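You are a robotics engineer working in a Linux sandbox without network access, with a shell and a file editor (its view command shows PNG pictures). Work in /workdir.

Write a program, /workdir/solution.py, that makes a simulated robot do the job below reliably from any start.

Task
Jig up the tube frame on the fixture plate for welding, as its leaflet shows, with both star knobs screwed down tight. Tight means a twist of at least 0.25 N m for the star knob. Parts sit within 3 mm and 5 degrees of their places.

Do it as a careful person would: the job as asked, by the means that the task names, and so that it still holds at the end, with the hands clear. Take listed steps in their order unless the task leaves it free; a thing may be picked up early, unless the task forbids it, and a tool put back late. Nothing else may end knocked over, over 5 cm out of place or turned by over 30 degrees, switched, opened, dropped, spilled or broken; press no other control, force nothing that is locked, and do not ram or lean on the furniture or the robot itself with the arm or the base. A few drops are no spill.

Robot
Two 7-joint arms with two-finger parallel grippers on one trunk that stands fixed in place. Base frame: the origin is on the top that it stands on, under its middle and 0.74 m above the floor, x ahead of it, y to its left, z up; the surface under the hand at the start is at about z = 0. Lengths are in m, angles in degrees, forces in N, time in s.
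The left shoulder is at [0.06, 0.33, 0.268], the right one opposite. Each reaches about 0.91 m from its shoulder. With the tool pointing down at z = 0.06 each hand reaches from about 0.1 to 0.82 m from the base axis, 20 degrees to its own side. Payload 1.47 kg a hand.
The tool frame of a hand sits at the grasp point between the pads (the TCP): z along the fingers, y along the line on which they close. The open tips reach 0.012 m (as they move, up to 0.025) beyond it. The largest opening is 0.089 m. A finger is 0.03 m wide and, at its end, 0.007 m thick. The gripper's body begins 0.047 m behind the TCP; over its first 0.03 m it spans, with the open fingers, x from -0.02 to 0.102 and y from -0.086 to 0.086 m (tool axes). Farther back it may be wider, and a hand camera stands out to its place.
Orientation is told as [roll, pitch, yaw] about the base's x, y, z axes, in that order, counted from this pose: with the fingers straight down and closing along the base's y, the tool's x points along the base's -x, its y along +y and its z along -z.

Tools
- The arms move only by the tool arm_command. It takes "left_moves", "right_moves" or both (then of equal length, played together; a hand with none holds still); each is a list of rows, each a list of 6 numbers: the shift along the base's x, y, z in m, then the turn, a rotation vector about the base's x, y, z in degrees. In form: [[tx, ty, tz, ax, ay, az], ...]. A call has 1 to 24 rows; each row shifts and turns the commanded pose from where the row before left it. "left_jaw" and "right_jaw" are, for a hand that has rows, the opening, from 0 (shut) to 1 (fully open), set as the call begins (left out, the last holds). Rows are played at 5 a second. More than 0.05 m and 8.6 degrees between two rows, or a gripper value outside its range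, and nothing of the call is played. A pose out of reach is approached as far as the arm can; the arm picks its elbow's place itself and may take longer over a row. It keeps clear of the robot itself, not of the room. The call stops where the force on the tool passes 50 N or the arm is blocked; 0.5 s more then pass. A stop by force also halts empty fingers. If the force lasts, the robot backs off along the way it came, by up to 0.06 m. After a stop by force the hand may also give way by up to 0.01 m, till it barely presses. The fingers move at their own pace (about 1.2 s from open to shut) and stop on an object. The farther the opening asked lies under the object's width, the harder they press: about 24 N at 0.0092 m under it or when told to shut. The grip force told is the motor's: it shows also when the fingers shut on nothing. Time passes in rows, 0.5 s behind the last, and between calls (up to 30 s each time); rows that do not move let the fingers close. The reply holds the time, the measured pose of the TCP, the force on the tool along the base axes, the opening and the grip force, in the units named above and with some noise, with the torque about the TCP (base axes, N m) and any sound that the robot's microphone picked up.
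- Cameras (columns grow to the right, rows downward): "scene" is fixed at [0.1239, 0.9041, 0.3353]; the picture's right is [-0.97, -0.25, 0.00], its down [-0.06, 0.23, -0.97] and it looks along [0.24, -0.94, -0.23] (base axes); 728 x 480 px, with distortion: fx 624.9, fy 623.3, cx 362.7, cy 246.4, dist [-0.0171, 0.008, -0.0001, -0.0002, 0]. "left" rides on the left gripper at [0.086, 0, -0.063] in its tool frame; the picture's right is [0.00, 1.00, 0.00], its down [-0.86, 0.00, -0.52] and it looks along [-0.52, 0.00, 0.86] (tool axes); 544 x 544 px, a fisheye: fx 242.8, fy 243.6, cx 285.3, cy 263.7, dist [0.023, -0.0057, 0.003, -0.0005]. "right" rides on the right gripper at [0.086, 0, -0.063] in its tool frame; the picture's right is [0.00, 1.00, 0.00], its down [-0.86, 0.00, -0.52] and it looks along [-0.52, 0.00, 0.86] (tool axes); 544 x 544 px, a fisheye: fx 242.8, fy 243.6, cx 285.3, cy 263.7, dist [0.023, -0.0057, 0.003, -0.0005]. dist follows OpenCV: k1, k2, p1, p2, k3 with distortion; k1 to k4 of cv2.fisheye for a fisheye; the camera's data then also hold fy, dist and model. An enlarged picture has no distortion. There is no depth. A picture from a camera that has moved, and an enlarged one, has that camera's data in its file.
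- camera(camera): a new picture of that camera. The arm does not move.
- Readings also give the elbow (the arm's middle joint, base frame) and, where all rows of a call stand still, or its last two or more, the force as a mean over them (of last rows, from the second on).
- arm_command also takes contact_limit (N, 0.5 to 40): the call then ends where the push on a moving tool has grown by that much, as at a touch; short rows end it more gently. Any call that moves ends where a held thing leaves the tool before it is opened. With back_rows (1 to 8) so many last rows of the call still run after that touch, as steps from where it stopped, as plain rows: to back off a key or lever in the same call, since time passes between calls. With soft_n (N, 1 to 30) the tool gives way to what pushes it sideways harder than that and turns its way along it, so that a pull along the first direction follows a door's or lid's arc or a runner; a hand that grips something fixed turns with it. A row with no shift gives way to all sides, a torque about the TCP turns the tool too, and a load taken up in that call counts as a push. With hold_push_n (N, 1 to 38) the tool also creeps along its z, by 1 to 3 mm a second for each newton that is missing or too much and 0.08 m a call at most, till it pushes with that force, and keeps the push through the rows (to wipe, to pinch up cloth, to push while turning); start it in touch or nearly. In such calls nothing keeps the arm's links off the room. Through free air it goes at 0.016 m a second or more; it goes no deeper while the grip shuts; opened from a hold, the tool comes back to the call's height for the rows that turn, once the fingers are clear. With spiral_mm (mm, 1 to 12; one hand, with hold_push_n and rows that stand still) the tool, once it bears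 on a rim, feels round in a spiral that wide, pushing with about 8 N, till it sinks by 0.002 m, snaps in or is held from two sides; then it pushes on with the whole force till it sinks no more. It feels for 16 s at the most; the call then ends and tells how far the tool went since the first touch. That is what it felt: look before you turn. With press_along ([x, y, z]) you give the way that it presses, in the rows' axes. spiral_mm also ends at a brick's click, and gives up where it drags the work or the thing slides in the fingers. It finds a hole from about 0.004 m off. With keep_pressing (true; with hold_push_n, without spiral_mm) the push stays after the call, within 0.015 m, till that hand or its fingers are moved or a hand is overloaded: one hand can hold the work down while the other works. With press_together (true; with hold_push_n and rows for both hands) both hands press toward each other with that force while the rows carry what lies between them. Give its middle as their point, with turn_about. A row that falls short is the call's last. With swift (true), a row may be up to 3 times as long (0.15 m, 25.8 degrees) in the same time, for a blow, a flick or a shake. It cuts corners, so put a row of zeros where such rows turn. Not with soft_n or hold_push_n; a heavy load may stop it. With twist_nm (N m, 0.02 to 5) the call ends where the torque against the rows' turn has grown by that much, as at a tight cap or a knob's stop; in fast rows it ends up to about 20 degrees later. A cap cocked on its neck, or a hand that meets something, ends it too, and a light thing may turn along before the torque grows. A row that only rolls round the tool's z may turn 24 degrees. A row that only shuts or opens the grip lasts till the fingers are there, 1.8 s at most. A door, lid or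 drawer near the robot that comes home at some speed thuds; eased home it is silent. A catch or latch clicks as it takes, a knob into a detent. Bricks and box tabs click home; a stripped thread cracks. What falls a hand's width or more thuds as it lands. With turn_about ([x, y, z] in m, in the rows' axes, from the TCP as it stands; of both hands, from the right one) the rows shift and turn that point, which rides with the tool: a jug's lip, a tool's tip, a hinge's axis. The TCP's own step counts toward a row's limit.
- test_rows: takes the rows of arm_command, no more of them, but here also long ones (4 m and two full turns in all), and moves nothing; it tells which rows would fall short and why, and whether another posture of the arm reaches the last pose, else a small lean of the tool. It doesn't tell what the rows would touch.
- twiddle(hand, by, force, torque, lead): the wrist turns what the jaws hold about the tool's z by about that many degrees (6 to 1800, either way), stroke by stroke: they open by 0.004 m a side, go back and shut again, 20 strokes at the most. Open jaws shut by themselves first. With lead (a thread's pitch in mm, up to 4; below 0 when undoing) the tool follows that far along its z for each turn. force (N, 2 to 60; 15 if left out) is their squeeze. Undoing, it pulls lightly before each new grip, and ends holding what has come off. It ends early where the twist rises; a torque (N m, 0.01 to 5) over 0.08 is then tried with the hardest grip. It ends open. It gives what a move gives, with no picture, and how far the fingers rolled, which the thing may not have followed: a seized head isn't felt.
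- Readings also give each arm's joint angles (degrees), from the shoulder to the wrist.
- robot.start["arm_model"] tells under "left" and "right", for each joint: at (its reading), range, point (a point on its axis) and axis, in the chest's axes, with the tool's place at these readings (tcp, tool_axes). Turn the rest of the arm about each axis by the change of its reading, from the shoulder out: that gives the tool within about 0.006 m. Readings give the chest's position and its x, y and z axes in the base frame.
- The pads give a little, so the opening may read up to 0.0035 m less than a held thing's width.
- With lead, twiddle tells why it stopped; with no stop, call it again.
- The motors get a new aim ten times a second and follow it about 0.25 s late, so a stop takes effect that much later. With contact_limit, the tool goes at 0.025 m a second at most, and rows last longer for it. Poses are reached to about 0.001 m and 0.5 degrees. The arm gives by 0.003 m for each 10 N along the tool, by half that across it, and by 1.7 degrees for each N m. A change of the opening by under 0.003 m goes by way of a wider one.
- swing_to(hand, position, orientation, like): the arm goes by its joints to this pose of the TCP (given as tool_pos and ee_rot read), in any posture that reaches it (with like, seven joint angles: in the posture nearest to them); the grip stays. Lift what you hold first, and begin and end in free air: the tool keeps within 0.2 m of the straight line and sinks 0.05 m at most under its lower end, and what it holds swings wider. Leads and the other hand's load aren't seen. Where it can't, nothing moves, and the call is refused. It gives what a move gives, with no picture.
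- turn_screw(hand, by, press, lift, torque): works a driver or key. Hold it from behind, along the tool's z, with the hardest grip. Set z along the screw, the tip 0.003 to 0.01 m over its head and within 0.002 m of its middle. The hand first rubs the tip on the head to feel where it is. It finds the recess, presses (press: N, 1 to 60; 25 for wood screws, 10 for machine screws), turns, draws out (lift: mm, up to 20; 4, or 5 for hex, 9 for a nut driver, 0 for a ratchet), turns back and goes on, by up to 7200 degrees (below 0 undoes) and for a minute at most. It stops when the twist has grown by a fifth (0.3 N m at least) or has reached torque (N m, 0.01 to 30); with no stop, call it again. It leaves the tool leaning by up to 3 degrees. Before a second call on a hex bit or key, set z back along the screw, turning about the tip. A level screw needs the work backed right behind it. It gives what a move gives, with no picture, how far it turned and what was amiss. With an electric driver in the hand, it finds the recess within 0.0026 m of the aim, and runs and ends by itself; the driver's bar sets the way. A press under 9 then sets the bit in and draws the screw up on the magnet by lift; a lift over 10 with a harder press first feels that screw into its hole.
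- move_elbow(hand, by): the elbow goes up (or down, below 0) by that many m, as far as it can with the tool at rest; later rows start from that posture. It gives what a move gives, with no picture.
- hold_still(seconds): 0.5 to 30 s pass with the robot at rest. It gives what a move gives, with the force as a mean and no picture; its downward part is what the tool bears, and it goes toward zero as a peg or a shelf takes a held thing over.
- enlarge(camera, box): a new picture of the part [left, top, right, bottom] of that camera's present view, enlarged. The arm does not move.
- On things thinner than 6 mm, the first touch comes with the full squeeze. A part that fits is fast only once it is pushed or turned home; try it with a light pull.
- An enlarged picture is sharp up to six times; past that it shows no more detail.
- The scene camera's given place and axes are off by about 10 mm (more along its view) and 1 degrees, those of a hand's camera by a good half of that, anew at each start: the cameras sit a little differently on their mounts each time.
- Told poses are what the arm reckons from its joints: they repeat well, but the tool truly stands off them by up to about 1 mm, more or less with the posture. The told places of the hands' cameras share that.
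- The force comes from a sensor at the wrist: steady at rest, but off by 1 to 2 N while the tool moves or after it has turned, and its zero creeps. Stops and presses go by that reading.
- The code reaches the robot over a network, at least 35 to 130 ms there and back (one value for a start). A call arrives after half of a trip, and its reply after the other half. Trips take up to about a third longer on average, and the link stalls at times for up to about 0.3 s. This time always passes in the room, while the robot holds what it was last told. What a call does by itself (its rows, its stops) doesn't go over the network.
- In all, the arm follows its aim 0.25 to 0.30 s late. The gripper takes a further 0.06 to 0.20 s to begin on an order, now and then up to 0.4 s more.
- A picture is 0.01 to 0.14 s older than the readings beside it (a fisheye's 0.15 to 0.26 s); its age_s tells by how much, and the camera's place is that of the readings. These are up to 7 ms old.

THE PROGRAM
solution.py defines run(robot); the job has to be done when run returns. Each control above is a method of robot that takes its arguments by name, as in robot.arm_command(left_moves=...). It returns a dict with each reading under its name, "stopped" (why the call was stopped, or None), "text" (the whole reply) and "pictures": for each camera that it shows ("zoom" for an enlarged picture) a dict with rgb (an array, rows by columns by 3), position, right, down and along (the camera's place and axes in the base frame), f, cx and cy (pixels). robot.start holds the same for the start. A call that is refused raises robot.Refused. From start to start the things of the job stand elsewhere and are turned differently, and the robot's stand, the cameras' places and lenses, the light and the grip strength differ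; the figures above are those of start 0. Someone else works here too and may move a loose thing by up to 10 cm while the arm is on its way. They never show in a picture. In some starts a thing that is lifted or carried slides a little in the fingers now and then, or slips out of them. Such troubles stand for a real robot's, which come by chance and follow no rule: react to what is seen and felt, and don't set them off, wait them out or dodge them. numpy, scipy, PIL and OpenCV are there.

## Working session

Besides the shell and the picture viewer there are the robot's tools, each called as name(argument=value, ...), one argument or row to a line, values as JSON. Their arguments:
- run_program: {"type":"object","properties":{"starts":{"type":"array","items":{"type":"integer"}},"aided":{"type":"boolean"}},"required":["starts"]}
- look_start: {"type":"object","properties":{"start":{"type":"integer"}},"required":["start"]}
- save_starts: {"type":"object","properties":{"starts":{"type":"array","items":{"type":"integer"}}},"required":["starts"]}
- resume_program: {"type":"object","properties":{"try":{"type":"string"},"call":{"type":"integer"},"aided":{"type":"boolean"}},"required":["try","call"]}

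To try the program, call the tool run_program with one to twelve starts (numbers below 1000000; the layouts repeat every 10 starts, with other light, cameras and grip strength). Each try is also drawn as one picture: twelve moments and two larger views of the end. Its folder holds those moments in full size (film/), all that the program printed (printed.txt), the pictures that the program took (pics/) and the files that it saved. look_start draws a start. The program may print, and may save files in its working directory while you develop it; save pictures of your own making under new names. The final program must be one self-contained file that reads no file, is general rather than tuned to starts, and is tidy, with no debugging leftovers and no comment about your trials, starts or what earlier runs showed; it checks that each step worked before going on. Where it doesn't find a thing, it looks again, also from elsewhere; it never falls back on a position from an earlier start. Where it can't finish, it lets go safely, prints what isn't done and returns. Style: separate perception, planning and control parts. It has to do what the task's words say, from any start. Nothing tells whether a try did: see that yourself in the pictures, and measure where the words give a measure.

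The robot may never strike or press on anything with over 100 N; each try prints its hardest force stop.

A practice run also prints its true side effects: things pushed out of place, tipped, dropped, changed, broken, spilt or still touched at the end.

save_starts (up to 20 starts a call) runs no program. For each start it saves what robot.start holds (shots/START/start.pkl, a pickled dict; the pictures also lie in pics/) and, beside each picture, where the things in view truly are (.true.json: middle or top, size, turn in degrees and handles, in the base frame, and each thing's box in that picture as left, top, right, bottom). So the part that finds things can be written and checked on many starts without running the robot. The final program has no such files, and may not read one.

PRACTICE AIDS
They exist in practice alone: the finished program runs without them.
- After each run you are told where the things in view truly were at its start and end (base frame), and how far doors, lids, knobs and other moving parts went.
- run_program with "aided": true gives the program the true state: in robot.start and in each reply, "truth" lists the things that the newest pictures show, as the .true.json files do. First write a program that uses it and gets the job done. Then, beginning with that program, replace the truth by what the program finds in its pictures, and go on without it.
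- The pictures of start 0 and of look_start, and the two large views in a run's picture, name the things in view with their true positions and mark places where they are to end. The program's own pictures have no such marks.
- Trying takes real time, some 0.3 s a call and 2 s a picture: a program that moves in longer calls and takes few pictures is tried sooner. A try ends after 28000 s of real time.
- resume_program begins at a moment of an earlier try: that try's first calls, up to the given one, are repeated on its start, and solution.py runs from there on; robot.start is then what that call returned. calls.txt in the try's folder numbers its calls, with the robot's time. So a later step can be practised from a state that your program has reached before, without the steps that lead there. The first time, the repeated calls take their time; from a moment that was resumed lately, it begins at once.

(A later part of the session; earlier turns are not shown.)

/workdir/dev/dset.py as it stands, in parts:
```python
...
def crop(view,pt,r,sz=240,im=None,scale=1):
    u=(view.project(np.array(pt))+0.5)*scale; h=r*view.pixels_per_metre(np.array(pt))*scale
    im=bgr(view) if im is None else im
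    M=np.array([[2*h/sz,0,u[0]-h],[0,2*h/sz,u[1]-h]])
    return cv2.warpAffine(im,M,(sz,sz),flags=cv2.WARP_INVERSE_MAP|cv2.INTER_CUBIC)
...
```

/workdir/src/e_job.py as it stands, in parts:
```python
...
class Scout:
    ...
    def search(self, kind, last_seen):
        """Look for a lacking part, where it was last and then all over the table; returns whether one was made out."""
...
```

run_program(
  starts=[100,101,102,103,104,105,106,107,108,109,115,127],
)

```text
start 100: the program ran to its end; ended at 1206 s after 702 calls; force stops 0; side effects: none; picture: runs/032_start100/film.png
truly, at the start (base frame, m): stop pin middle [0.227, -0.19, 0.029], turned -90.0 degrees; stop pin middle [0.227, -0.242, 0.029], turned -90.0 degrees; stop pin middle [0.227, -0.294, 0.029], turned -90.0 degrees; stop pin middle [0.279, -0.19, 0.029], turned -90.0 degrees; stop pin middle [0.279, -0.242, 0.029], turned -90.0 degrees; stop pin middle [0.279, -0.294, 0.029], turned -90.0 degrees; long tube middle [0.309, 0.207, 0.01], turned 7.0 degrees; short tube middle [0.27, 0.313, 0.01], turned 0.0 degrees; corner gusset middle [0.373, -0.202, 0.016], turned -90.0 degrees; clamp bar middle [0.441, -0.27, 0.006], turned -1.0 degrees; clamp washer middle [0.334, -0.21, 0.014], turned -90.0 degrees; long tube middle [0.305, 0.259, 0.01], turned -1.0 degrees; short tube middle [0.292, 0.354, 0.01], turned 0.0 degrees; corner gusset middle [0.373, -0.282, 0.016], turned -90.0 degrees; clamp bar middle [0.498, -0.279, 0.006], turned 8.0 degrees; clamp washer middle [0.334, -0.267, 0.014], turned -92.0 degrees
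truly, at the end (base frame, m): stop pin middle [0.427, 0.09, 0.039], turned -90.0 degrees; stop pin middle [0.427, -0.06, 0.039], turned -90.0 degrees; stop pin middle [0.327, -0.11, 0.039], turned -91.0 degrees; stop pin middle [0.327, 0.14, 0.039], turned -90.0 degrees; stop pin middle [0.227, 0.09, 0.039], turned -90.0 degrees; stop pin middle [0.227, -0.06, 0.039], turned -90.0 degrees; long tube middle [0.249, 0.015, 0.044], turned -90.0 degrees; short tube middle [0.328, -0.088, 0.044], turned 0.0 degrees; corner gusset middle [0.377, -0.059, 0.038], turned 45.0 degrees; clamp bar middle [0.327, 0.065, 0.06], turned -90.0 degrees; clamp washer middle [0.327, 0.065, 0.068], turned -90.0 degrees; long tube middle [0.404, 0.015, 0.044], turned 90.0 degrees; short tube middle [0.328, 0.118, 0.044], turned 180.0 degrees; corner gusset middle [0.277, 0.089, 0.038], turned -135.0 degrees; clamp bar middle [0.327, -0.035, 0.06], turned 90.0 degrees; clamp washer middle [0.326, -0.035, 0.068], turned -101.0 degrees
Trying again: the corner gusset slipped out of the fingers.
Trying again: the fingers missed the clamp washer.
The frame is jigged up.

start 101: the program ran to its end; ended at 1211 s after 693 calls; force stops 0; side effects: none; picture: runs/032_start101/film.png
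truly, at the start (base frame, m): stop pin middle [0.227, -0.19, 0.029], turned -90.0 degrees; stop pin middle [0.227, -0.242, 0.029], turned -90.0 degrees; stop pin middle [0.227, -0.294, 0.029], turned -90.0 degrees; stop pin middle [0.279, -0.19, 0.029], turned -90.0 degrees; stop pin middle [0.279, -0.242, 0.029], turned -90.0 degrees; stop pin middle [0.279, -0.294, 0.029], turned -90.0 degrees; long tube middle [0.301, 0.207, 0.01], turned 8.0 degrees; short tube middle [0.331, 0.316, 0.01], turned -2.0 degrees; corner gusset middle [0.373, -0.202, 0.016], turned -90.0 degrees; clamp bar middle [0.439, -0.29, 0.006], turned -6.0 degrees; clamp washer middle [0.334, -0.21, 0.014], turned -90.0 degrees; long tube middle [0.317, 0.258, 0.01], turned 0.0 degrees; short tube middle [0.292, 0.354, 0.01], turned 0.0 degrees; corner gusset middle [0.373, -0.282, 0.016], turned -90.0 degrees; clamp bar middle [0.504, -0.261, 0.006], turned -3.0 degrees; clamp washer middle [0.334, -0.272, 0.014], turned -90.0 degrees
truly, at the end (base frame, m): stop pin middle [0.427, 0.09, 0.039], turned -89.0 degrees; stop pin middle [0.427, -0.06, 0.039], turned -89.0 degrees; stop pin middle [0.327, -0.11, 0.039], turned -90.0 degrees; stop pin middle [0.327, 0.14, 0.039], turned -90.0 degrees; stop pin middle [0.227, 0.09, 0.039], turned -89.0 degrees; stop pin middle [0.227, -0.06, 0.039], turned -90.0 degrees; long tube middle [0.249, 0.016, 0.044], turned -90.0 degrees; short tube middle [0.327, -0.088, 0.044], turned 0.0 degrees; corner gusset middle [0.377, -0.06, 0.038], turned 45.0 degrees; clamp bar middle [0.326, 0.066, 0.06], turned -90.0 degrees; clamp washer middle [0.327, 0.065, 0.068], turned -89.0 degrees; long tube middle [0.405, 0.015, 0.044], turned 90.0 degrees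; short tube middle [0.327, 0.118, 0.044], turned 180.0 degrees; corner gusset middle [0.277, 0.09, 0.038], turned -135.0 degrees; clamp bar middle [0.327, -0.035, 0.06], turned -90.0 degrees; clamp washer middle [0.327, -0.035, 0.068], turned -90.0 degrees
Trying again: the long tube cannot be made out in the fingers.
Trying again: the fingers met something on their way to the star knob.
The frame is jigged up.

start 102: the program ran to its end; ended at 1804 s after 1198 calls; force stops 1, the hardest at 50 N; side effects: none; picture: runs/032_start102/film.png
truly, at the start (base frame, m): stop pin middle [0.227, -0.19, 0.029], turned -90.0 degrees; stop pin middle [0.227, -0.242, 0.029], turned -90.0 degrees; stop pin middle [0.227, -0.294, 0.029], turned -90.0 degrees; stop pin middle [0.279, -0.19, 0.029], turned -90.0 degrees; stop pin middle [0.279, -0.242, 0.029], turned -90.0 degrees; stop pin middle [0.279, -0.294, 0.029], turned -90.0 degrees; long tube middle [0.285, 0.214, 0.01], turned -5.0 degrees; short tube middle [0.248, 0.311, 0.01], turned 4.0 degrees; corner gusset middle [0.373, -0.202, 0.016], turned -90.0 degrees; clamp bar middle [0.445, -0.294, 0.006], turned 0.0 degrees; clamp washer middle [0.334, -0.21, 0.014], turned -90.0 degrees; long tube middle [0.319, 0.263, 0.01], turned -2.0 degrees; short tube middle [0.269, 0.357, 0.01], turned 1.0 degrees; corner gusset middle [0.373, -0.282, 0.016], turned -90.0 degrees; clamp bar middle [0.498, -0.249, 0.006], turned -6.0 degrees; clamp washer middle [0.334, -0.272, 0.014], turned -90.0 degrees
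truly, at the end (base frame, m): stop pin middle [0.427, 0.09, 0.039], turned -90.0 degrees; stop pin middle [0.427, -0.06, 0.039], turned -80.0 degrees; stop pin middle [0.327, -0.11, 0.039], turned -92.0 degrees; stop pin middle [0.327, 0.14, 0.039], turned -90.0 degrees; stop pin middle [0.227, 0.09, 0.039], turned -91.0 degrees; stop pin middle [0.227, -0.06, 0.039], turned -90.0 degrees; long tube middle [0.249, 0.014, 0.044], turned -90.0 degrees; short tube middle [0.329, -0.088, 0.044], turned 0.0 degrees; corner gusset middle [0.376, -0.06, 0.038], turned 45.0 degrees; clamp bar middle [0.326, -0.035, 0.06], turned 90.0 degrees; clamp washer middle [0.327, 0.065, 0.068], turned -90.0 degrees; long tube middle [0.405, 0.014, 0.044], turned 90.0 degrees; short tube middle [0.328, 0.118, 0.044], turned -180.0 degrees; corner gusset middle [0.278, 0.089, 0.038], turned -135.0 degrees; clamp bar middle [0.328, 0.066, 0.06], turned -90.0 degrees; clamp washer middle [0.327, -0.034, 0.068], turned -99.0 degrees
Trying again: the stop pin slipped out of the fingers.
Trying again: the stop pin is caught.
Trying again: the short tube slipped out of the fingers.
Trying again: the corner gusset slipped out of the fingers.
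Trying again: the clamp bar slipped out of the fingers.
Trying again: the clamp washer is not where it was.
Trying again: the fingers missed the clamp washer.
Trying again: the fingers missed the clamp washer.
The frame is jigged up.

start 103: the program ran to its end; ended at 1048 s after 575 calls; force stops 0; side effects: none; picture: runs/032_start103/film.png
truly, at the start (base frame, m): stop pin middle [0.227, -0.19, 0.029], turned -90.0 degrees; stop pin middle [0.227, -0.242, 0.029], turned -90.0 degrees; stop pin middle [0.227, -0.294, 0.029], turned -90.0 degrees; stop pin middle [0.279, -0.19, 0.029], turned -90.0 degrees; stop pin middle [0.279, -0.242, 0.029], turned -90.0 degrees; stop pin middle [0.279, -0.294, 0.029], turned -90.0 degrees; long tube middle [0.329, 0.193, 0.01], turned 0.0 degrees; short tube middle [0.341, 0.31, 0.01], turned 3.0 degrees; corner gusset middle [0.373, -0.202, 0.016], turned -90.0 degrees; clamp bar middle [0.44, -0.288, 0.006], turned 2.0 degrees; clamp washer middle [0.334, -0.21, 0.014], turned -90.0 degrees; long tube middle [0.323, 0.236, 0.01], turned 0.0 degrees; short tube middle [0.258, 0.366, 0.01], turned 0.0 degrees; corner gusset middle [0.373, -0.282, 0.016], turned -90.0 degrees; clamp bar middle [0.495, -0.274, 0.006], turned -7.0 degrees; clamp washer middle [0.334, -0.272, 0.014], turned -90.0 degrees
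truly, at the end (base frame, m): stop pin middle [0.427, 0.09, 0.039], turned -90.0 degrees; stop pin middle [0.427, -0.06, 0.039], turned -90.0 degrees; stop pin middle [0.327, -0.11, 0.039], turned -90.0 degrees; stop pin middle [0.327, 0.14, 0.039], turned -90.0 degrees; stop pin middle [0.227, 0.09, 0.039], turned -90.0 degrees; stop pin middle [0.227, -0.06, 0.039], turned -90.0 degrees; long tube middle [0.249, 0.015, 0.044], turned -90.0 degrees; short tube middle [0.327, -0.088, 0.044], turned -1.0 degrees; corner gusset middle [0.377, -0.06, 0.038], turned 45.0 degrees; clamp bar middle [0.327, 0.065, 0.06], turned 90.0 degrees; clamp washer middle [0.326, 0.065, 0.068], turned -90.0 degrees; long tube middle [0.405, 0.015, 0.044], turned 90.0 degrees; short tube middle [0.327, 0.118, 0.044], turned 180.0 degrees; corner gusset middle [0.277, 0.09, 0.038], turned -135.0 degrees; clamp bar middle [0.328, -0.034, 0.06], turned -90.0 degrees; clamp washer middle [0.327, -0.035, 0.068], turned -90.0 degrees
Trying again: the short tube slipped out of the fingers.
The frame is jigged up.

start 104: the program ran to its end; ended at 952 s after 517 calls; force stops 0; side effects: none; picture: runs/032_start104/film.png
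truly, at the start (base frame, m): stop pin middle [0.227, -0.19, 0.029], turned -90.0 degrees; stop pin middle [0.227, -0.242, 0.029], turned -90.0 degrees; stop pin middle [0.227, -0.294, 0.029], turned -90.0 degrees; stop pin middle [0.279, -0.19, 0.029], turned -90.0 degrees; stop pin middle [0.279, -0.242, 0.029], turned -90.0 degrees; stop pin middle [0.279, -0.294, 0.029], turned -90.0 degrees; long tube middle [0.334, 0.208, 0.01], turned 6.0 degrees; short tube middle [0.352, 0.312, 0.01], turned -1.0 degrees; corner gusset middle [0.373, -0.202, 0.016], turned -90.0 degrees; clamp bar middle [0.442, -0.257, 0.006], turned 0.0 degrees; clamp washer middle [0.334, -0.21, 0.014], turned -90.0 degrees; long tube middle [0.312, 0.261, 0.01], turned 1.0 degrees; short tube middle [0.302, 0.359, 0.01], turned -4.0 degrees; corner gusset middle [0.373, -0.282, 0.016], turned -90.0 degrees; clamp bar middle [0.494, -0.233, 0.006], turned -2.0 degrees; clamp washer middle [0.334, -0.272, 0.014], turned -90.0 degrees
truly, at the end (base frame, m): stop pin middle [0.427, 0.09, 0.039], turned -90.0 degrees; stop pin middle [0.427, -0.06, 0.039], turned -89.0 degrees; stop pin middle [0.327, -0.11, 0.039], turned -90.0 degrees; stop pin middle [0.327, 0.14, 0.039], turned -90.0 degrees; stop pin middle [0.227, 0.09, 0.039], turned -90.0 degrees; stop pin middle [0.227, -0.06, 0.039], turned -90.0 degrees; long tube middle [0.249, 0.016, 0.044], turned -90.0 degrees; short tube middle [0.327, -0.088, 0.044], turned 0.0 degrees; corner gusset middle [0.377, -0.06, 0.038], turned 45.0 degrees; clamp bar middle [0.328, -0.035, 0.06], turned 90.0 degrees; clamp washer middle [0.327, 0.066, 0.068], turned -90.0 degrees; long tube middle [0.405, 0.015, 0.044], turned 90.0 degrees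; short tube middle [0.328, 0.118, 0.044], turned 180.0 degrees; corner gusset middle [0.277, 0.09, 0.038], turned -135.0 degrees; clamp bar middle [0.327, 0.065, 0.06], turned -90.0 degrees; clamp washer middle [0.327, -0.034, 0.068], turned -90.0 degrees
The frame is jigged up.

start 105: the program ran to its end; ended at 928 s after 507 calls; force stops 0; side effects: none; picture: runs/032_start105/film.png
truly, at the start (base frame, m): stop pin middle [0.227, -0.09, 0.029], turned -90.0 degrees; stop pin middle [0.227, -0.142, 0.029], turned -90.0 degrees; stop pin middle [0.227, -0.194, 0.029], turned -90.0 degrees; stop pin middle [0.279, -0.09, 0.029], turned -90.0 degrees; stop pin middle [0.279, -0.142, 0.029], turned -90.0 degrees; stop pin middle [0.279, -0.194, 0.029], turned -90.0 degrees; long tube middle [0.295, 0.309, 0.01], turned 0.0 degrees; short tube middle [0.307, 0.401, 0.01], turned -1.0 degrees; corner gusset middle [0.373, -0.102, 0.016], turned -90.0 degrees; clamp bar middle [0.45, -0.2, 0.006], turned -2.0 degrees; clamp washer middle [0.334, -0.11, 0.014], turned -90.0 degrees; long tube middle [0.317, 0.358, 0.01], turned 0.0 degrees; short tube middle [0.164, 0.464, 0.01], turned -2.0 degrees; corner gusset middle [0.373, -0.182, 0.016], turned -90.0 degrees; clamp bar middle [0.509, -0.119, 0.006], turned 0.0 degrees; clamp washer middle [0.334, -0.172, 0.014], turned -90.0 degrees
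truly, at the end (base frame, m): stop pin middle [0.427, 0.19, 0.039], turned -90.0 degrees; stop pin middle [0.427, 0.04, 0.039], turned -89.0 degrees; stop pin middle [0.327, -0.01, 0.039], turned -90.0 degrees; stop pin middle [0.327, 0.24, 0.039], turned -91.0 degrees; stop pin middle [0.227, 0.19, 0.039], turned -91.0 degrees; stop pin middle [0.227, 0.04, 0.039], turned -90.0 degrees; long tube middle [0.249, 0.115, 0.044], turned -90.0 degrees; short tube middle [0.327, 0.012, 0.044], turned 0.0 degrees; corner gusset middle [0.377, 0.04, 0.038], turned 45.0 degrees; clamp bar middle [0.327, 0.066, 0.06], turned -90.0 degrees; clamp washer middle [0.327, 0.166, 0.068], turned -91.0 degrees; long tube middle [0.405, 0.114, 0.044], turned 90.0 degrees; short tube middle [0.327, 0.218, 0.044], turned -180.0 degrees; corner gusset middle [0.277, 0.19, 0.038], turned -135.0 degrees; clamp bar middle [0.327, 0.166, 0.06], turned 90.0 degrees; clamp washer middle [0.327, 0.066, 0.068], turned -90.0 degrees
The frame is jigged up.

start 106: the program ran to its end; ended at 934 s after 522 calls; force stops 0; side effects: none; picture: runs/032_start106/film.png
truly, at the start (base frame, m): stop pin middle [0.227, -0.19, 0.029], turned -90.0 degrees; stop pin middle [0.227, -0.242, 0.029], turned -90.0 degrees; stop pin middle [0.227, -0.294, 0.029], turned -90.0 degrees; stop pin middle [0.279, -0.19, 0.029], turned -90.0 degrees; stop pin middle [0.279, -0.242, 0.029], turned -90.0 degrees; stop pin middle [0.279, -0.294, 0.029], turned -90.0 degrees; long tube middle [0.274, 0.213, 0.01], turned -3.0 degrees; short tube middle [0.317, 0.309, 0.01], turned 3.0 degrees; corner gusset middle [0.373, -0.202, 0.016], turned -90.0 degrees; clamp bar middle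 [0.441, -0.269, 0.006], turned 2.0 degrees; clamp washer middle [0.334, -0.21, 0.014], turned -90.0 degrees; long tube middle [0.317, 0.258, 0.01], turned 0.0 degrees; short tube middle [0.32, 0.349, 0.01], turned 0.0 degrees; corner gusset middle [0.373, -0.282, 0.016], turned -90.0 degrees; clamp bar middle [0.503, -0.289, 0.006], turned 1.0 degrees; clamp washer middle [0.334, -0.272, 0.014], turned -90.0 degrees
truly, at the end (base frame, m): stop pin middle [0.427, 0.09, 0.039], turned -90.0 degrees; stop pin middle [0.427, -0.06, 0.039], turned -90.0 degrees; stop pin middle [0.327, -0.11, 0.039], turned -90.0 degrees; stop pin middle [0.327, 0.14, 0.039], turned -90.0 degrees; stop pin middle [0.227, 0.09, 0.039], turned -89.0 degrees; stop pin middle [0.227, -0.06, 0.039], turned -90.0 degrees; long tube middle [0.249, 0.015, 0.044], turned -90.0 degrees; short tube middle [0.327, -0.088, 0.044], turned 0.0 degrees; corner gusset middle [0.377, -0.06, 0.038], turned 45.0 degrees; clamp bar middle [0.328, 0.066, 0.06], turned 90.0 degrees; clamp washer middle [0.328, 0.065, 0.068], turned -90.0 degrees; long tube middle [0.405, 0.015, 0.044], turned 90.0 degrees; short tube middle [0.327, 0.118, 0.044], turned 180.0 degrees; corner gusset middle [0.277, 0.09, 0.038], turned -135.0 degrees; clamp bar middle [0.328, -0.035, 0.06], turned 90.0 degrees; clamp washer middle [0.327, -0.035, 0.068], turned -90.0 degrees
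The frame is jigged up.

start 107: the program ran to its end; ended at 1015 s after 575 calls; force stops 0; side effects: none; picture: runs/032_start107/film.png
truly, at the start (base frame, m): stop pin middle [0.227, -0.19, 0.029], turned -90.0 degrees; stop pin middle [0.227, -0.242, 0.029], turned -90.0 degrees; stop pin middle [0.227, -0.294, 0.029], turned -90.0 degrees; stop pin middle [0.279, -0.19, 0.029], turned -90.0 degrees; stop pin middle [0.279, -0.242, 0.029], turned -90.0 degrees; stop pin middle [0.279, -0.294, 0.029], turned -90.0 degrees; long tube middle [0.191, 0.193, 0.01], turned 0.0 degrees; short tube middle [0.246, 0.31, 0.01], turned -5.0 degrees; corner gusset middle [0.373, -0.202, 0.016], turned -90.0 degrees; clamp bar middle [0.444, -0.258, 0.006], turned 1.0 degrees; clamp washer middle [0.334, -0.21, 0.014], turned -90.0 degrees; long tube middle [0.282, 0.258, 0.01], turned -4.0 degrees; short tube middle [0.306, 0.359, 0.01], turned -1.0 degrees; corner gusset middle [0.373, -0.282, 0.016], turned -90.0 degrees; clamp bar middle [0.505, -0.294, 0.006], turned 0.0 degrees; clamp washer middle [0.334, -0.272, 0.014], turned -90.0 degrees
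truly, at the end (base frame, m): stop pin middle [0.427, 0.09, 0.039], turned -90.0 degrees; stop pin middle [0.427, -0.06, 0.039], turned -90.0 degrees; stop pin middle [0.327, -0.11, 0.039], turned -89.0 degrees; stop pin middle [0.327, 0.14, 0.039], turned -89.0 degrees; stop pin middle [0.227, 0.09, 0.039], turned -89.0 degrees; stop pin middle [0.227, -0.06, 0.039], turned -90.0 degrees; long tube middle [0.249, 0.015, 0.044], turned -90.0 degrees; short tube middle [0.326, -0.088, 0.044], turned 0.0 degrees; corner gusset middle [0.377, -0.059, 0.038], turned 45.0 degrees; clamp bar middle [0.327, 0.065, 0.06], turned 90.0 degrees; clamp washer middle [0.327, 0.065, 0.068], turned -90.0 degrees; long tube middle [0.405, 0.016, 0.044], turned 90.0 degrees; short tube middle [0.326, 0.117, 0.044], turned 180.0 degrees; corner gusset middle [0.278, 0.089, 0.038], turned -135.0 degrees; clamp bar middle [0.327, -0.035, 0.06], turned -90.0 degrees; clamp washer middle [0.327, -0.034, 0.068], turned -90.0 degrees
Trying again: the clamp bar slipped out of the fingers.
The frame is jigged up.

start 108: the program ran to its end; ended at 1045 s after 573 calls; force stops 0; side effects: none; picture: runs/032_start108/film.png
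truly, at the start (base frame, m): stop pin middle [0.227, -0.19, 0.029], turned -90.0 degrees; stop pin middle [0.227, -0.242, 0.029], turned -90.0 degrees; stop pin middle [0.227, -0.294, 0.029], turned -90.0 degrees; stop pin middle [0.279, -0.19, 0.029], turned -90.0 degrees; stop pin middle [0.279, -0.242, 0.029], turned -90.0 degrees; stop pin middle [0.279, -0.294, 0.029], turned -90.0 degrees; long tube middle [0.292, 0.212, 0.01], turned -3.0 degrees; short tube middle [0.264, 0.301, 0.01], turned -4.0 degrees; corner gusset middle [0.373, -0.202, 0.016], turned -90.0 degrees; clamp bar middle [0.445, -0.26, 0.006], turned -3.0 degrees; clamp washer middle [0.334, -0.21, 0.014], turned -90.0 degrees; long tube middle [0.317, 0.258, 0.01], turned 0.0 degrees; short tube middle [0.268, 0.359, 0.01], turned 3.0 degrees; corner gusset middle [0.373, -0.282, 0.016], turned -90.0 degrees; clamp bar middle [0.498, -0.252, 0.006], turned 6.0 degrees; clamp washer middle [0.334, -0.272, 0.014], turned -90.0 degrees
truly, at the end (base frame, m): stop pin middle [0.427, 0.09, 0.039], turned -90.0 degrees; stop pin middle [0.427, -0.06, 0.039], turned -95.0 degrees; stop pin middle [0.327, -0.11, 0.039], turned -90.0 degrees; stop pin middle [0.327, 0.14, 0.039], turned -90.0 degrees; stop pin middle [0.227, 0.09, 0.039], turned -90.0 degrees; stop pin middle [0.227, -0.06, 0.039], turned -91.0 degrees; long tube middle [0.249, 0.015, 0.044], turned -90.0 degrees; short tube middle [0.328, -0.088, 0.044], turned 0.0 degrees; corner gusset middle [0.377, -0.06, 0.038], turned 45.0 degrees; clamp bar middle [0.327, 0.066, 0.06], turned -90.0 degrees; clamp washer middle [0.327, 0.065, 0.068], turned -90.0 degrees; long tube middle [0.405, 0.015, 0.044], turned 90.0 degrees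; short tube middle [0.327, 0.118, 0.044], turned 180.0 degrees; corner gusset middle [0.278, 0.09, 0.038], turned -135.0 degrees; clamp bar middle [0.327, -0.034, 0.06], turned 90.0 degrees; clamp washer middle [0.327, -0.035, 0.068], turned -90.0 degrees
Trying again: the fingers missed the star knob.
The frame is jigged up.

start 109: the program ran to its end; ended at 1166 s after 661 calls; force stops 0; side effects: none; picture: runs/032_start109/film.png
truly, at the start (base frame, m): stop pin middle [0.227, -0.19, 0.029], turned -90.0 degrees; stop pin middle [0.227, -0.242, 0.029], turned -90.0 degrees; stop pin middle [0.227, -0.294, 0.029], turned -90.0 degrees; stop pin middle [0.279, -0.19, 0.029], turned -90.0 degrees; stop pin middle [0.279, -0.242, 0.029], turned -90.0 degrees; stop pin middle [0.279, -0.294, 0.029], turned -90.0 degrees; long tube middle [0.311, 0.214, 0.01], turned 2.0 degrees; short tube middle [0.213, 0.306, 0.01], turned 1.0 degrees; corner gusset middle [0.373, -0.202, 0.016], turned -90.0 degrees; clamp bar middle [0.445, -0.221, 0.006], turned 3.0 degrees; clamp washer middle [0.334, -0.21, 0.014], turned -90.0 degrees; long tube middle [0.3, 0.259, 0.01], turned -1.0 degrees; short tube middle [0.291, 0.36, 0.01], turned -2.0 degrees; corner gusset middle [0.373, -0.282, 0.016], turned -90.0 degrees; clamp bar middle [0.501, -0.21, 0.006], turned 5.0 degrees; clamp washer middle [0.334, -0.272, 0.014], turned -90.0 degrees
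truly, at the end (base frame, m): stop pin middle [0.427, 0.09, 0.039], turned -90.0 degrees; stop pin middle [0.427, -0.06, 0.039], turned -89.0 degrees; stop pin middle [0.327, -0.11, 0.039], turned -90.0 degrees; stop pin middle [0.327, 0.14, 0.039], turned -89.0 degrees; stop pin middle [0.227, 0.09, 0.039], turned -89.0 degrees; stop pin middle [0.227, -0.06, 0.039], turned -91.0 degrees; long tube middle [0.249, 0.015, 0.044], turned -90.0 degrees; short tube middle [0.327, -0.088, 0.044], turned 0.0 degrees; corner gusset middle [0.377, -0.059, 0.038], turned 45.0 degrees; clamp bar middle [0.328, 0.065, 0.06], turned 90.0 degrees; clamp washer middle [0.327, 0.065, 0.068], turned -90.0 degrees; long tube middle [0.405, 0.015, 0.044], turned 90.0 degrees; short tube middle [0.327, 0.118, 0.044], turned 180.0 degrees; corner gusset middle [0.277, 0.089, 0.038], turned -135.0 degrees; clamp bar middle [0.327, -0.034, 0.06], turned 90.0 degrees; clamp washer middle [0.327, -0.035, 0.068], turned -89.0 degrees
The frame is jigged up.

start 115: the program ran to its end; ended at 1000 s after 512 calls; force stops 0; side effects: none; picture: runs/032_start115/film.png
truly, at the start (base frame, m): stop pin middle [0.227, -0.09, 0.029], turned -90.0 degrees; stop pin middle [0.227, -0.142, 0.029], turned -90.0 degrees; stop pin middle [0.227, -0.194, 0.029], turned -90.0 degrees; stop pin middle [0.279, -0.09, 0.029], turned -90.0 degrees; stop pin middle [0.279, -0.142, 0.029], turned -90.0 degrees; stop pin middle [0.279, -0.194, 0.029], turned -90.0 degrees; long tube middle [0.295, 0.309, 0.01], turned 0.0 degrees; short tube middle [0.307, 0.401, 0.01], turned -1.0 degrees; corner gusset middle [0.373, -0.102, 0.016], turned -90.0 degrees; clamp bar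 middle [0.45, -0.2, 0.006], turned -2.0 degrees; clamp washer middle [0.334, -0.11, 0.014], turned -90.0 degrees; long tube middle [0.317, 0.358, 0.01], turned 0.0 degrees; short tube middle [0.164, 0.464, 0.01], turned -2.0 degrees; corner gusset middle [0.373, -0.182, 0.016], turned -90.0 degrees; clamp bar middle [0.509, -0.119, 0.006], turned 0.0 degrees; clamp washer middle [0.334, -0.172, 0.014], turned -90.0 degrees
truly, at the end (base frame, m): stop pin middle [0.427, 0.19, 0.039], turned -90.0 degrees; stop pin middle [0.427, 0.04, 0.039], turned -90.0 degrees; stop pin middle [0.327, -0.01, 0.039], turned -90.0 degrees; stop pin middle [0.327, 0.24, 0.039], turned -90.0 degrees; stop pin middle [0.227, 0.19, 0.039], turned -91.0 degrees; stop pin middle [0.227, 0.04, 0.039], turned -90.0 degrees; long tube middle [0.249, 0.115, 0.044], turned -90.0 degrees; short tube middle [0.328, 0.012, 0.044], turned 0.0 degrees; corner gusset middle [0.377, 0.04, 0.038], turned 45.0 degrees; clamp bar middle [0.327, 0.065, 0.06], turned -90.0 degrees; clamp washer middle [0.326, 0.166, 0.068], turned -90.0 degrees; long tube middle [0.405, 0.115, 0.044], turned 90.0 degrees; short tube middle [0.328, 0.218, 0.044], turned 180.0 degrees; corner gusset middle [0.277, 0.19, 0.038], turned -135.0 degrees; clamp bar middle [0.327, 0.166, 0.06], turned 90.0 degrees; clamp washer middle [0.327, 0.065, 0.068], turned -90.0 degrees
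The frame is jigged up.

start 127: the program ran to its end; ended at 1013 s after 577 calls; force stops 0; side effects: none; picture: runs/032_start127/film.png
truly, at the start (base frame, m): stop pin middle [0.227, -0.19, 0.029], turned -90.0 degrees; stop pin middle [0.227, -0.242, 0.029], turned -90.0 degrees; stop pin middle [0.227, -0.294, 0.029], turned -90.0 degrees; stop pin middle [0.279, -0.19, 0.029], turned -90.0 degrees; stop pin middle [0.279, -0.242, 0.029], turned -90.0 degrees; stop pin middle [0.279, -0.294, 0.029], turned -90.0 degrees; long tube middle [0.191, 0.193, 0.01], turned 0.0 degrees; short tube middle [0.246, 0.31, 0.01], turned -5.0 degrees; corner gusset middle [0.373, -0.202, 0.016], turned -90.0 degrees; clamp bar middle [0.444, -0.257, 0.006], turned 1.0 degrees; clamp washer middle [0.334, -0.21, 0.014], turned -90.0 degrees; long tube middle [0.282, 0.258, 0.01], turned -4.0 degrees; short tube middle [0.306, 0.359, 0.01], turned -1.0 degrees; corner gusset middle [0.373, -0.282, 0.016], turned -90.0 degrees; clamp bar middle [0.505, -0.294, 0.006], turned 0.0 degrees; clamp washer middle [0.334, -0.272, 0.014], turned -90.0 degrees
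truly, at the end (base frame, m): stop pin middle [0.427, 0.09, 0.039], turned -90.0 degrees; stop pin middle [0.427, -0.06, 0.039], turned -89.0 degrees; stop pin middle [0.327, -0.11, 0.039], turned -90.0 degrees; stop pin middle [0.327, 0.14, 0.039], turned -90.0 degrees; stop pin middle [0.227, 0.09, 0.039], turned -90.0 degrees; stop pin middle [0.227, -0.06, 0.039], turned -90.0 degrees; long tube middle [0.249, 0.015, 0.044], turned -90.0 degrees; short tube middle [0.327, -0.088, 0.044], turned 0.0 degrees; corner gusset middle [0.377, -0.059, 0.038], turned 45.0 degrees; clamp bar middle [0.328, 0.066, 0.06], turned 90.0 degrees; clamp washer middle [0.326, 0.065, 0.068], turned -90.0 degrees; long tube middle [0.405, 0.015, 0.044], turned 90.0 degrees; short tube middle [0.327, 0.118, 0.044], turned 180.0 degrees; corner gusset middle [0.277, 0.09, 0.038], turned -135.0 degrees; clamp bar middle [0.327, -0.035, 0.06], turned -90.0 degrees; clamp washer middle [0.327, -0.034, 0.068], turned -90.0 degrees
Trying again: the short tube slipped out of the fingers.
The frame is jigged up.
```

```bash
cd /workdir; cmp solution.py /tmp/final_v6.py && cmp solution.py runs/032_start100/solution.py && echo same; ls runs/032_start102 runs/032_start102/film; cat runs/032_start102/printed.txt; sed -n 1,5p runs/032_start102/calls.txt; grep -vE "^[0-9]+ [0-9.]+ s [a-z_]+$" runs/032_start102/calls.txt | head; for r in runs/032_*; do echo $r $(grep -c twiddle $r/calls.txt) $(ls $r/pics/*.png | sort -V | tail -4 | xargs -n1 basename); done
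```

```text
same
runs/032_start102:
calls.txt
film
film.png
pics
printed.txt
solution.py

runs/032_start102/film:
00_0s.png
01_65s.png
02_121s.png
03_172s.png
04_262s.png
05_371s.png
06_586s.png
07_833s.png
08_1082s.png
09_1272s.png
10_1490s.png
11_1804s.png
Trying again: the stop pin slipped out of the fingers.
Trying again: the stop pin is caught.
Trying again: the short tube slipped out of the fingers.
Trying again: the corner gusset slipped out of the fingers.
Trying again: the clamp bar slipped out of the fingers.
Trying again: the clamp washer is not where it was.
Trying again: the fingers missed the clamp washer.
Trying again: the fingers missed the clamp washer.
The frame is jigged up.
1 0.4 s test_rows
2 3.2 s arm_command
3 3.2 s test_rows
4 5.4 s arm_command
5 5.5 s camera
runs/032_start100 4 743_left.png 746_left.png 747_zoom.png 750_zoom.png
runs/032_start101 4 732_left.png 735_left.png 738_left.png 741_left.png
runs/032_start102 4 1244_left.png 1247_left.png 1250_left.png 1253_left.png
runs/032_start103 4 611_left.png 614_left.png 617_left.png 620_left.png
runs/032_start104 4 551_left.png 554_left.png 557_left.png 560_left.png
runs/032_start105 4 541_left.png 544_left.png 547_left.png 550_left.png
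runs/032_start106 4 556_left.png 559_left.png 562_left.png 565_left.png
runs/032_start107 4 612_left.png 615_left.png 618_left.png 621_left.png
runs/032_start108 4 611_left.png 614_left.png 617_left.png 618_zoom.png
runs/032_start109 4 699_left.png 702_left.png 705_left.png 708_left.png
runs/032_start115 4 546_left.png 549_left.png 552_left.png 555_left.png
runs/032_start127 4 614_left.png 617_left.png 620_left.png 623_left.png
```

View /workdir/runs/032_start102/film.png

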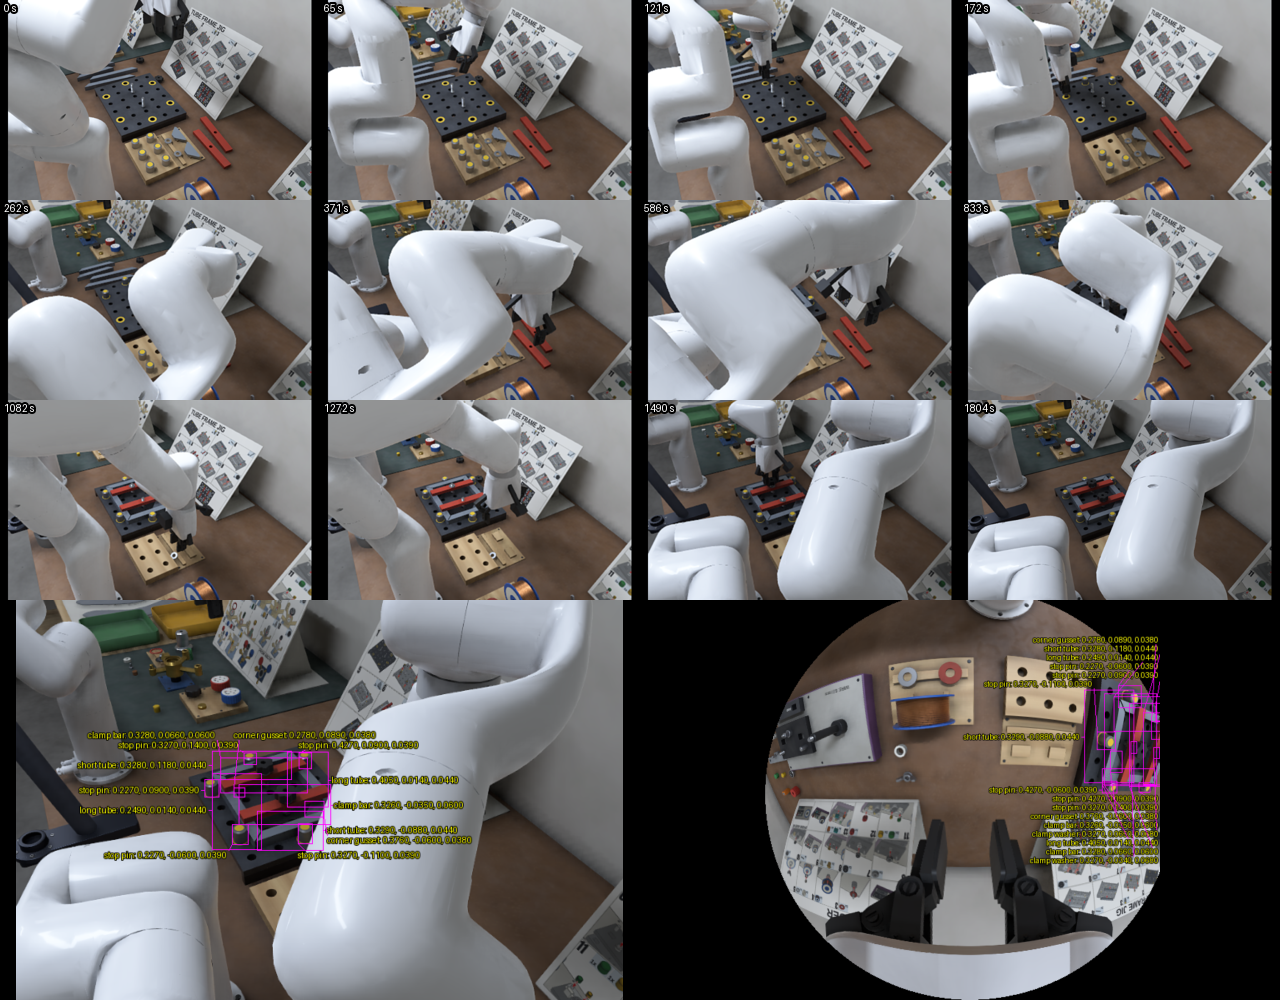

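```bash
cd /workdir; python3 - <<'E'
import glob,re
from PIL import Image, ImageDraw
runs=sorted(glob.glob('runs/032_*'))
W=Image.new('RGB',(4*400,3*400))
for i,r in enumerate(runs):
    fs=sorted([f for f in glob.glob(r+'/pics/*_left.png')],key=lambda f:int(re.search(r'/(\d+)_',f[len(r):]).group(1)))
    m=Image.open(fs[-1]).convert('RGB').crop((120,110,440,430)).resize((400,400),Image.LANCZOS)
    ImageDraw.Draw(m).text((5,5),r.split('start')[1],fill=(255,255,0))
    W.paste(m,(400*(i%4),400*(i//4)))
W.save('/tmp/ends.png')
E
for r in runs/032_*; do echo $r $(grep -B1 twiddle $r/calls.txt | grep -v "^--" | awk '{t=$2; if($4=="twiddle") printf "%.0f ", t-p; p=t}'); done
```

```text
runs/032_start100 65 60 64 61
runs/032_start101 64 60 63 60
runs/032_start102 63 60 65 60
runs/032_start103 66 60 65 60
runs/032_start104 64 60 65 60
runs/032_start105 63 60 63 62
runs/032_start106 64 60 65 59
runs/032_start107 63 61 64 60
runs/032_start108 65 61 64 60
runs/032_start109 63 60 64 60
runs/032_start115 64 61 65 61
runs/032_start127 64 60 65 60
```

View /tmp/ends.png

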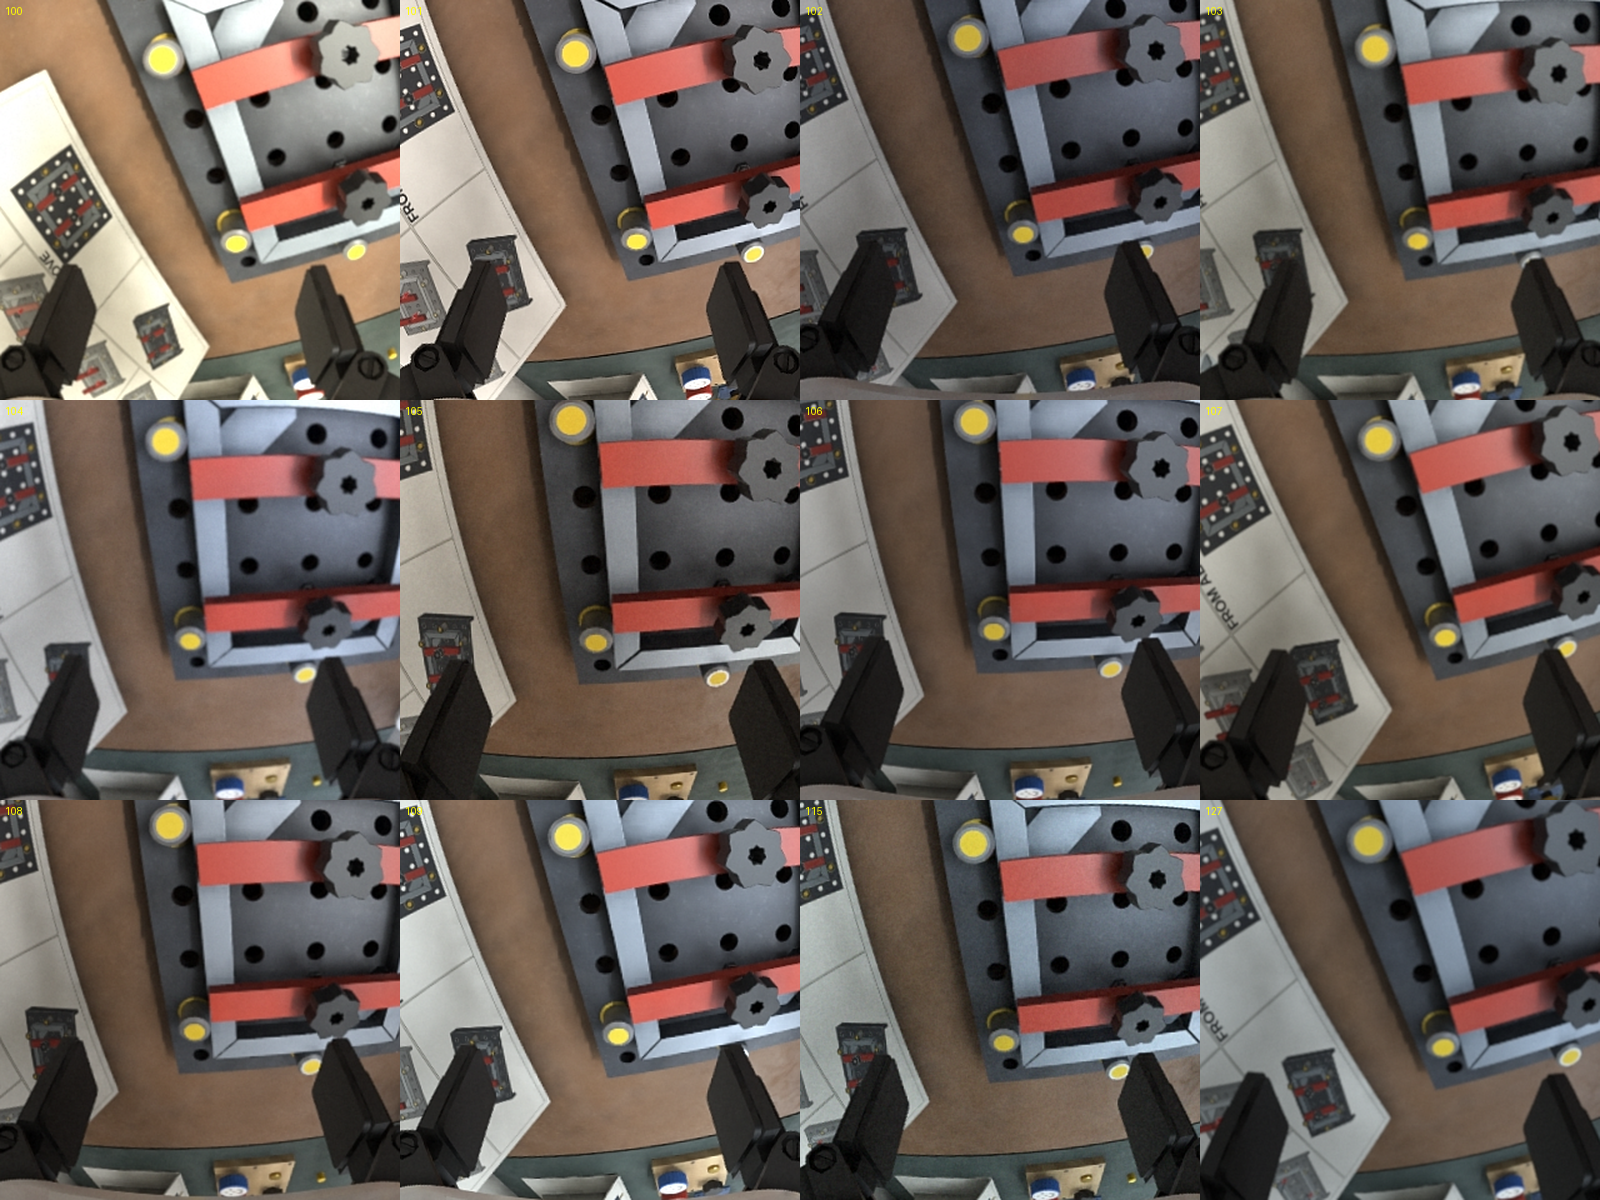

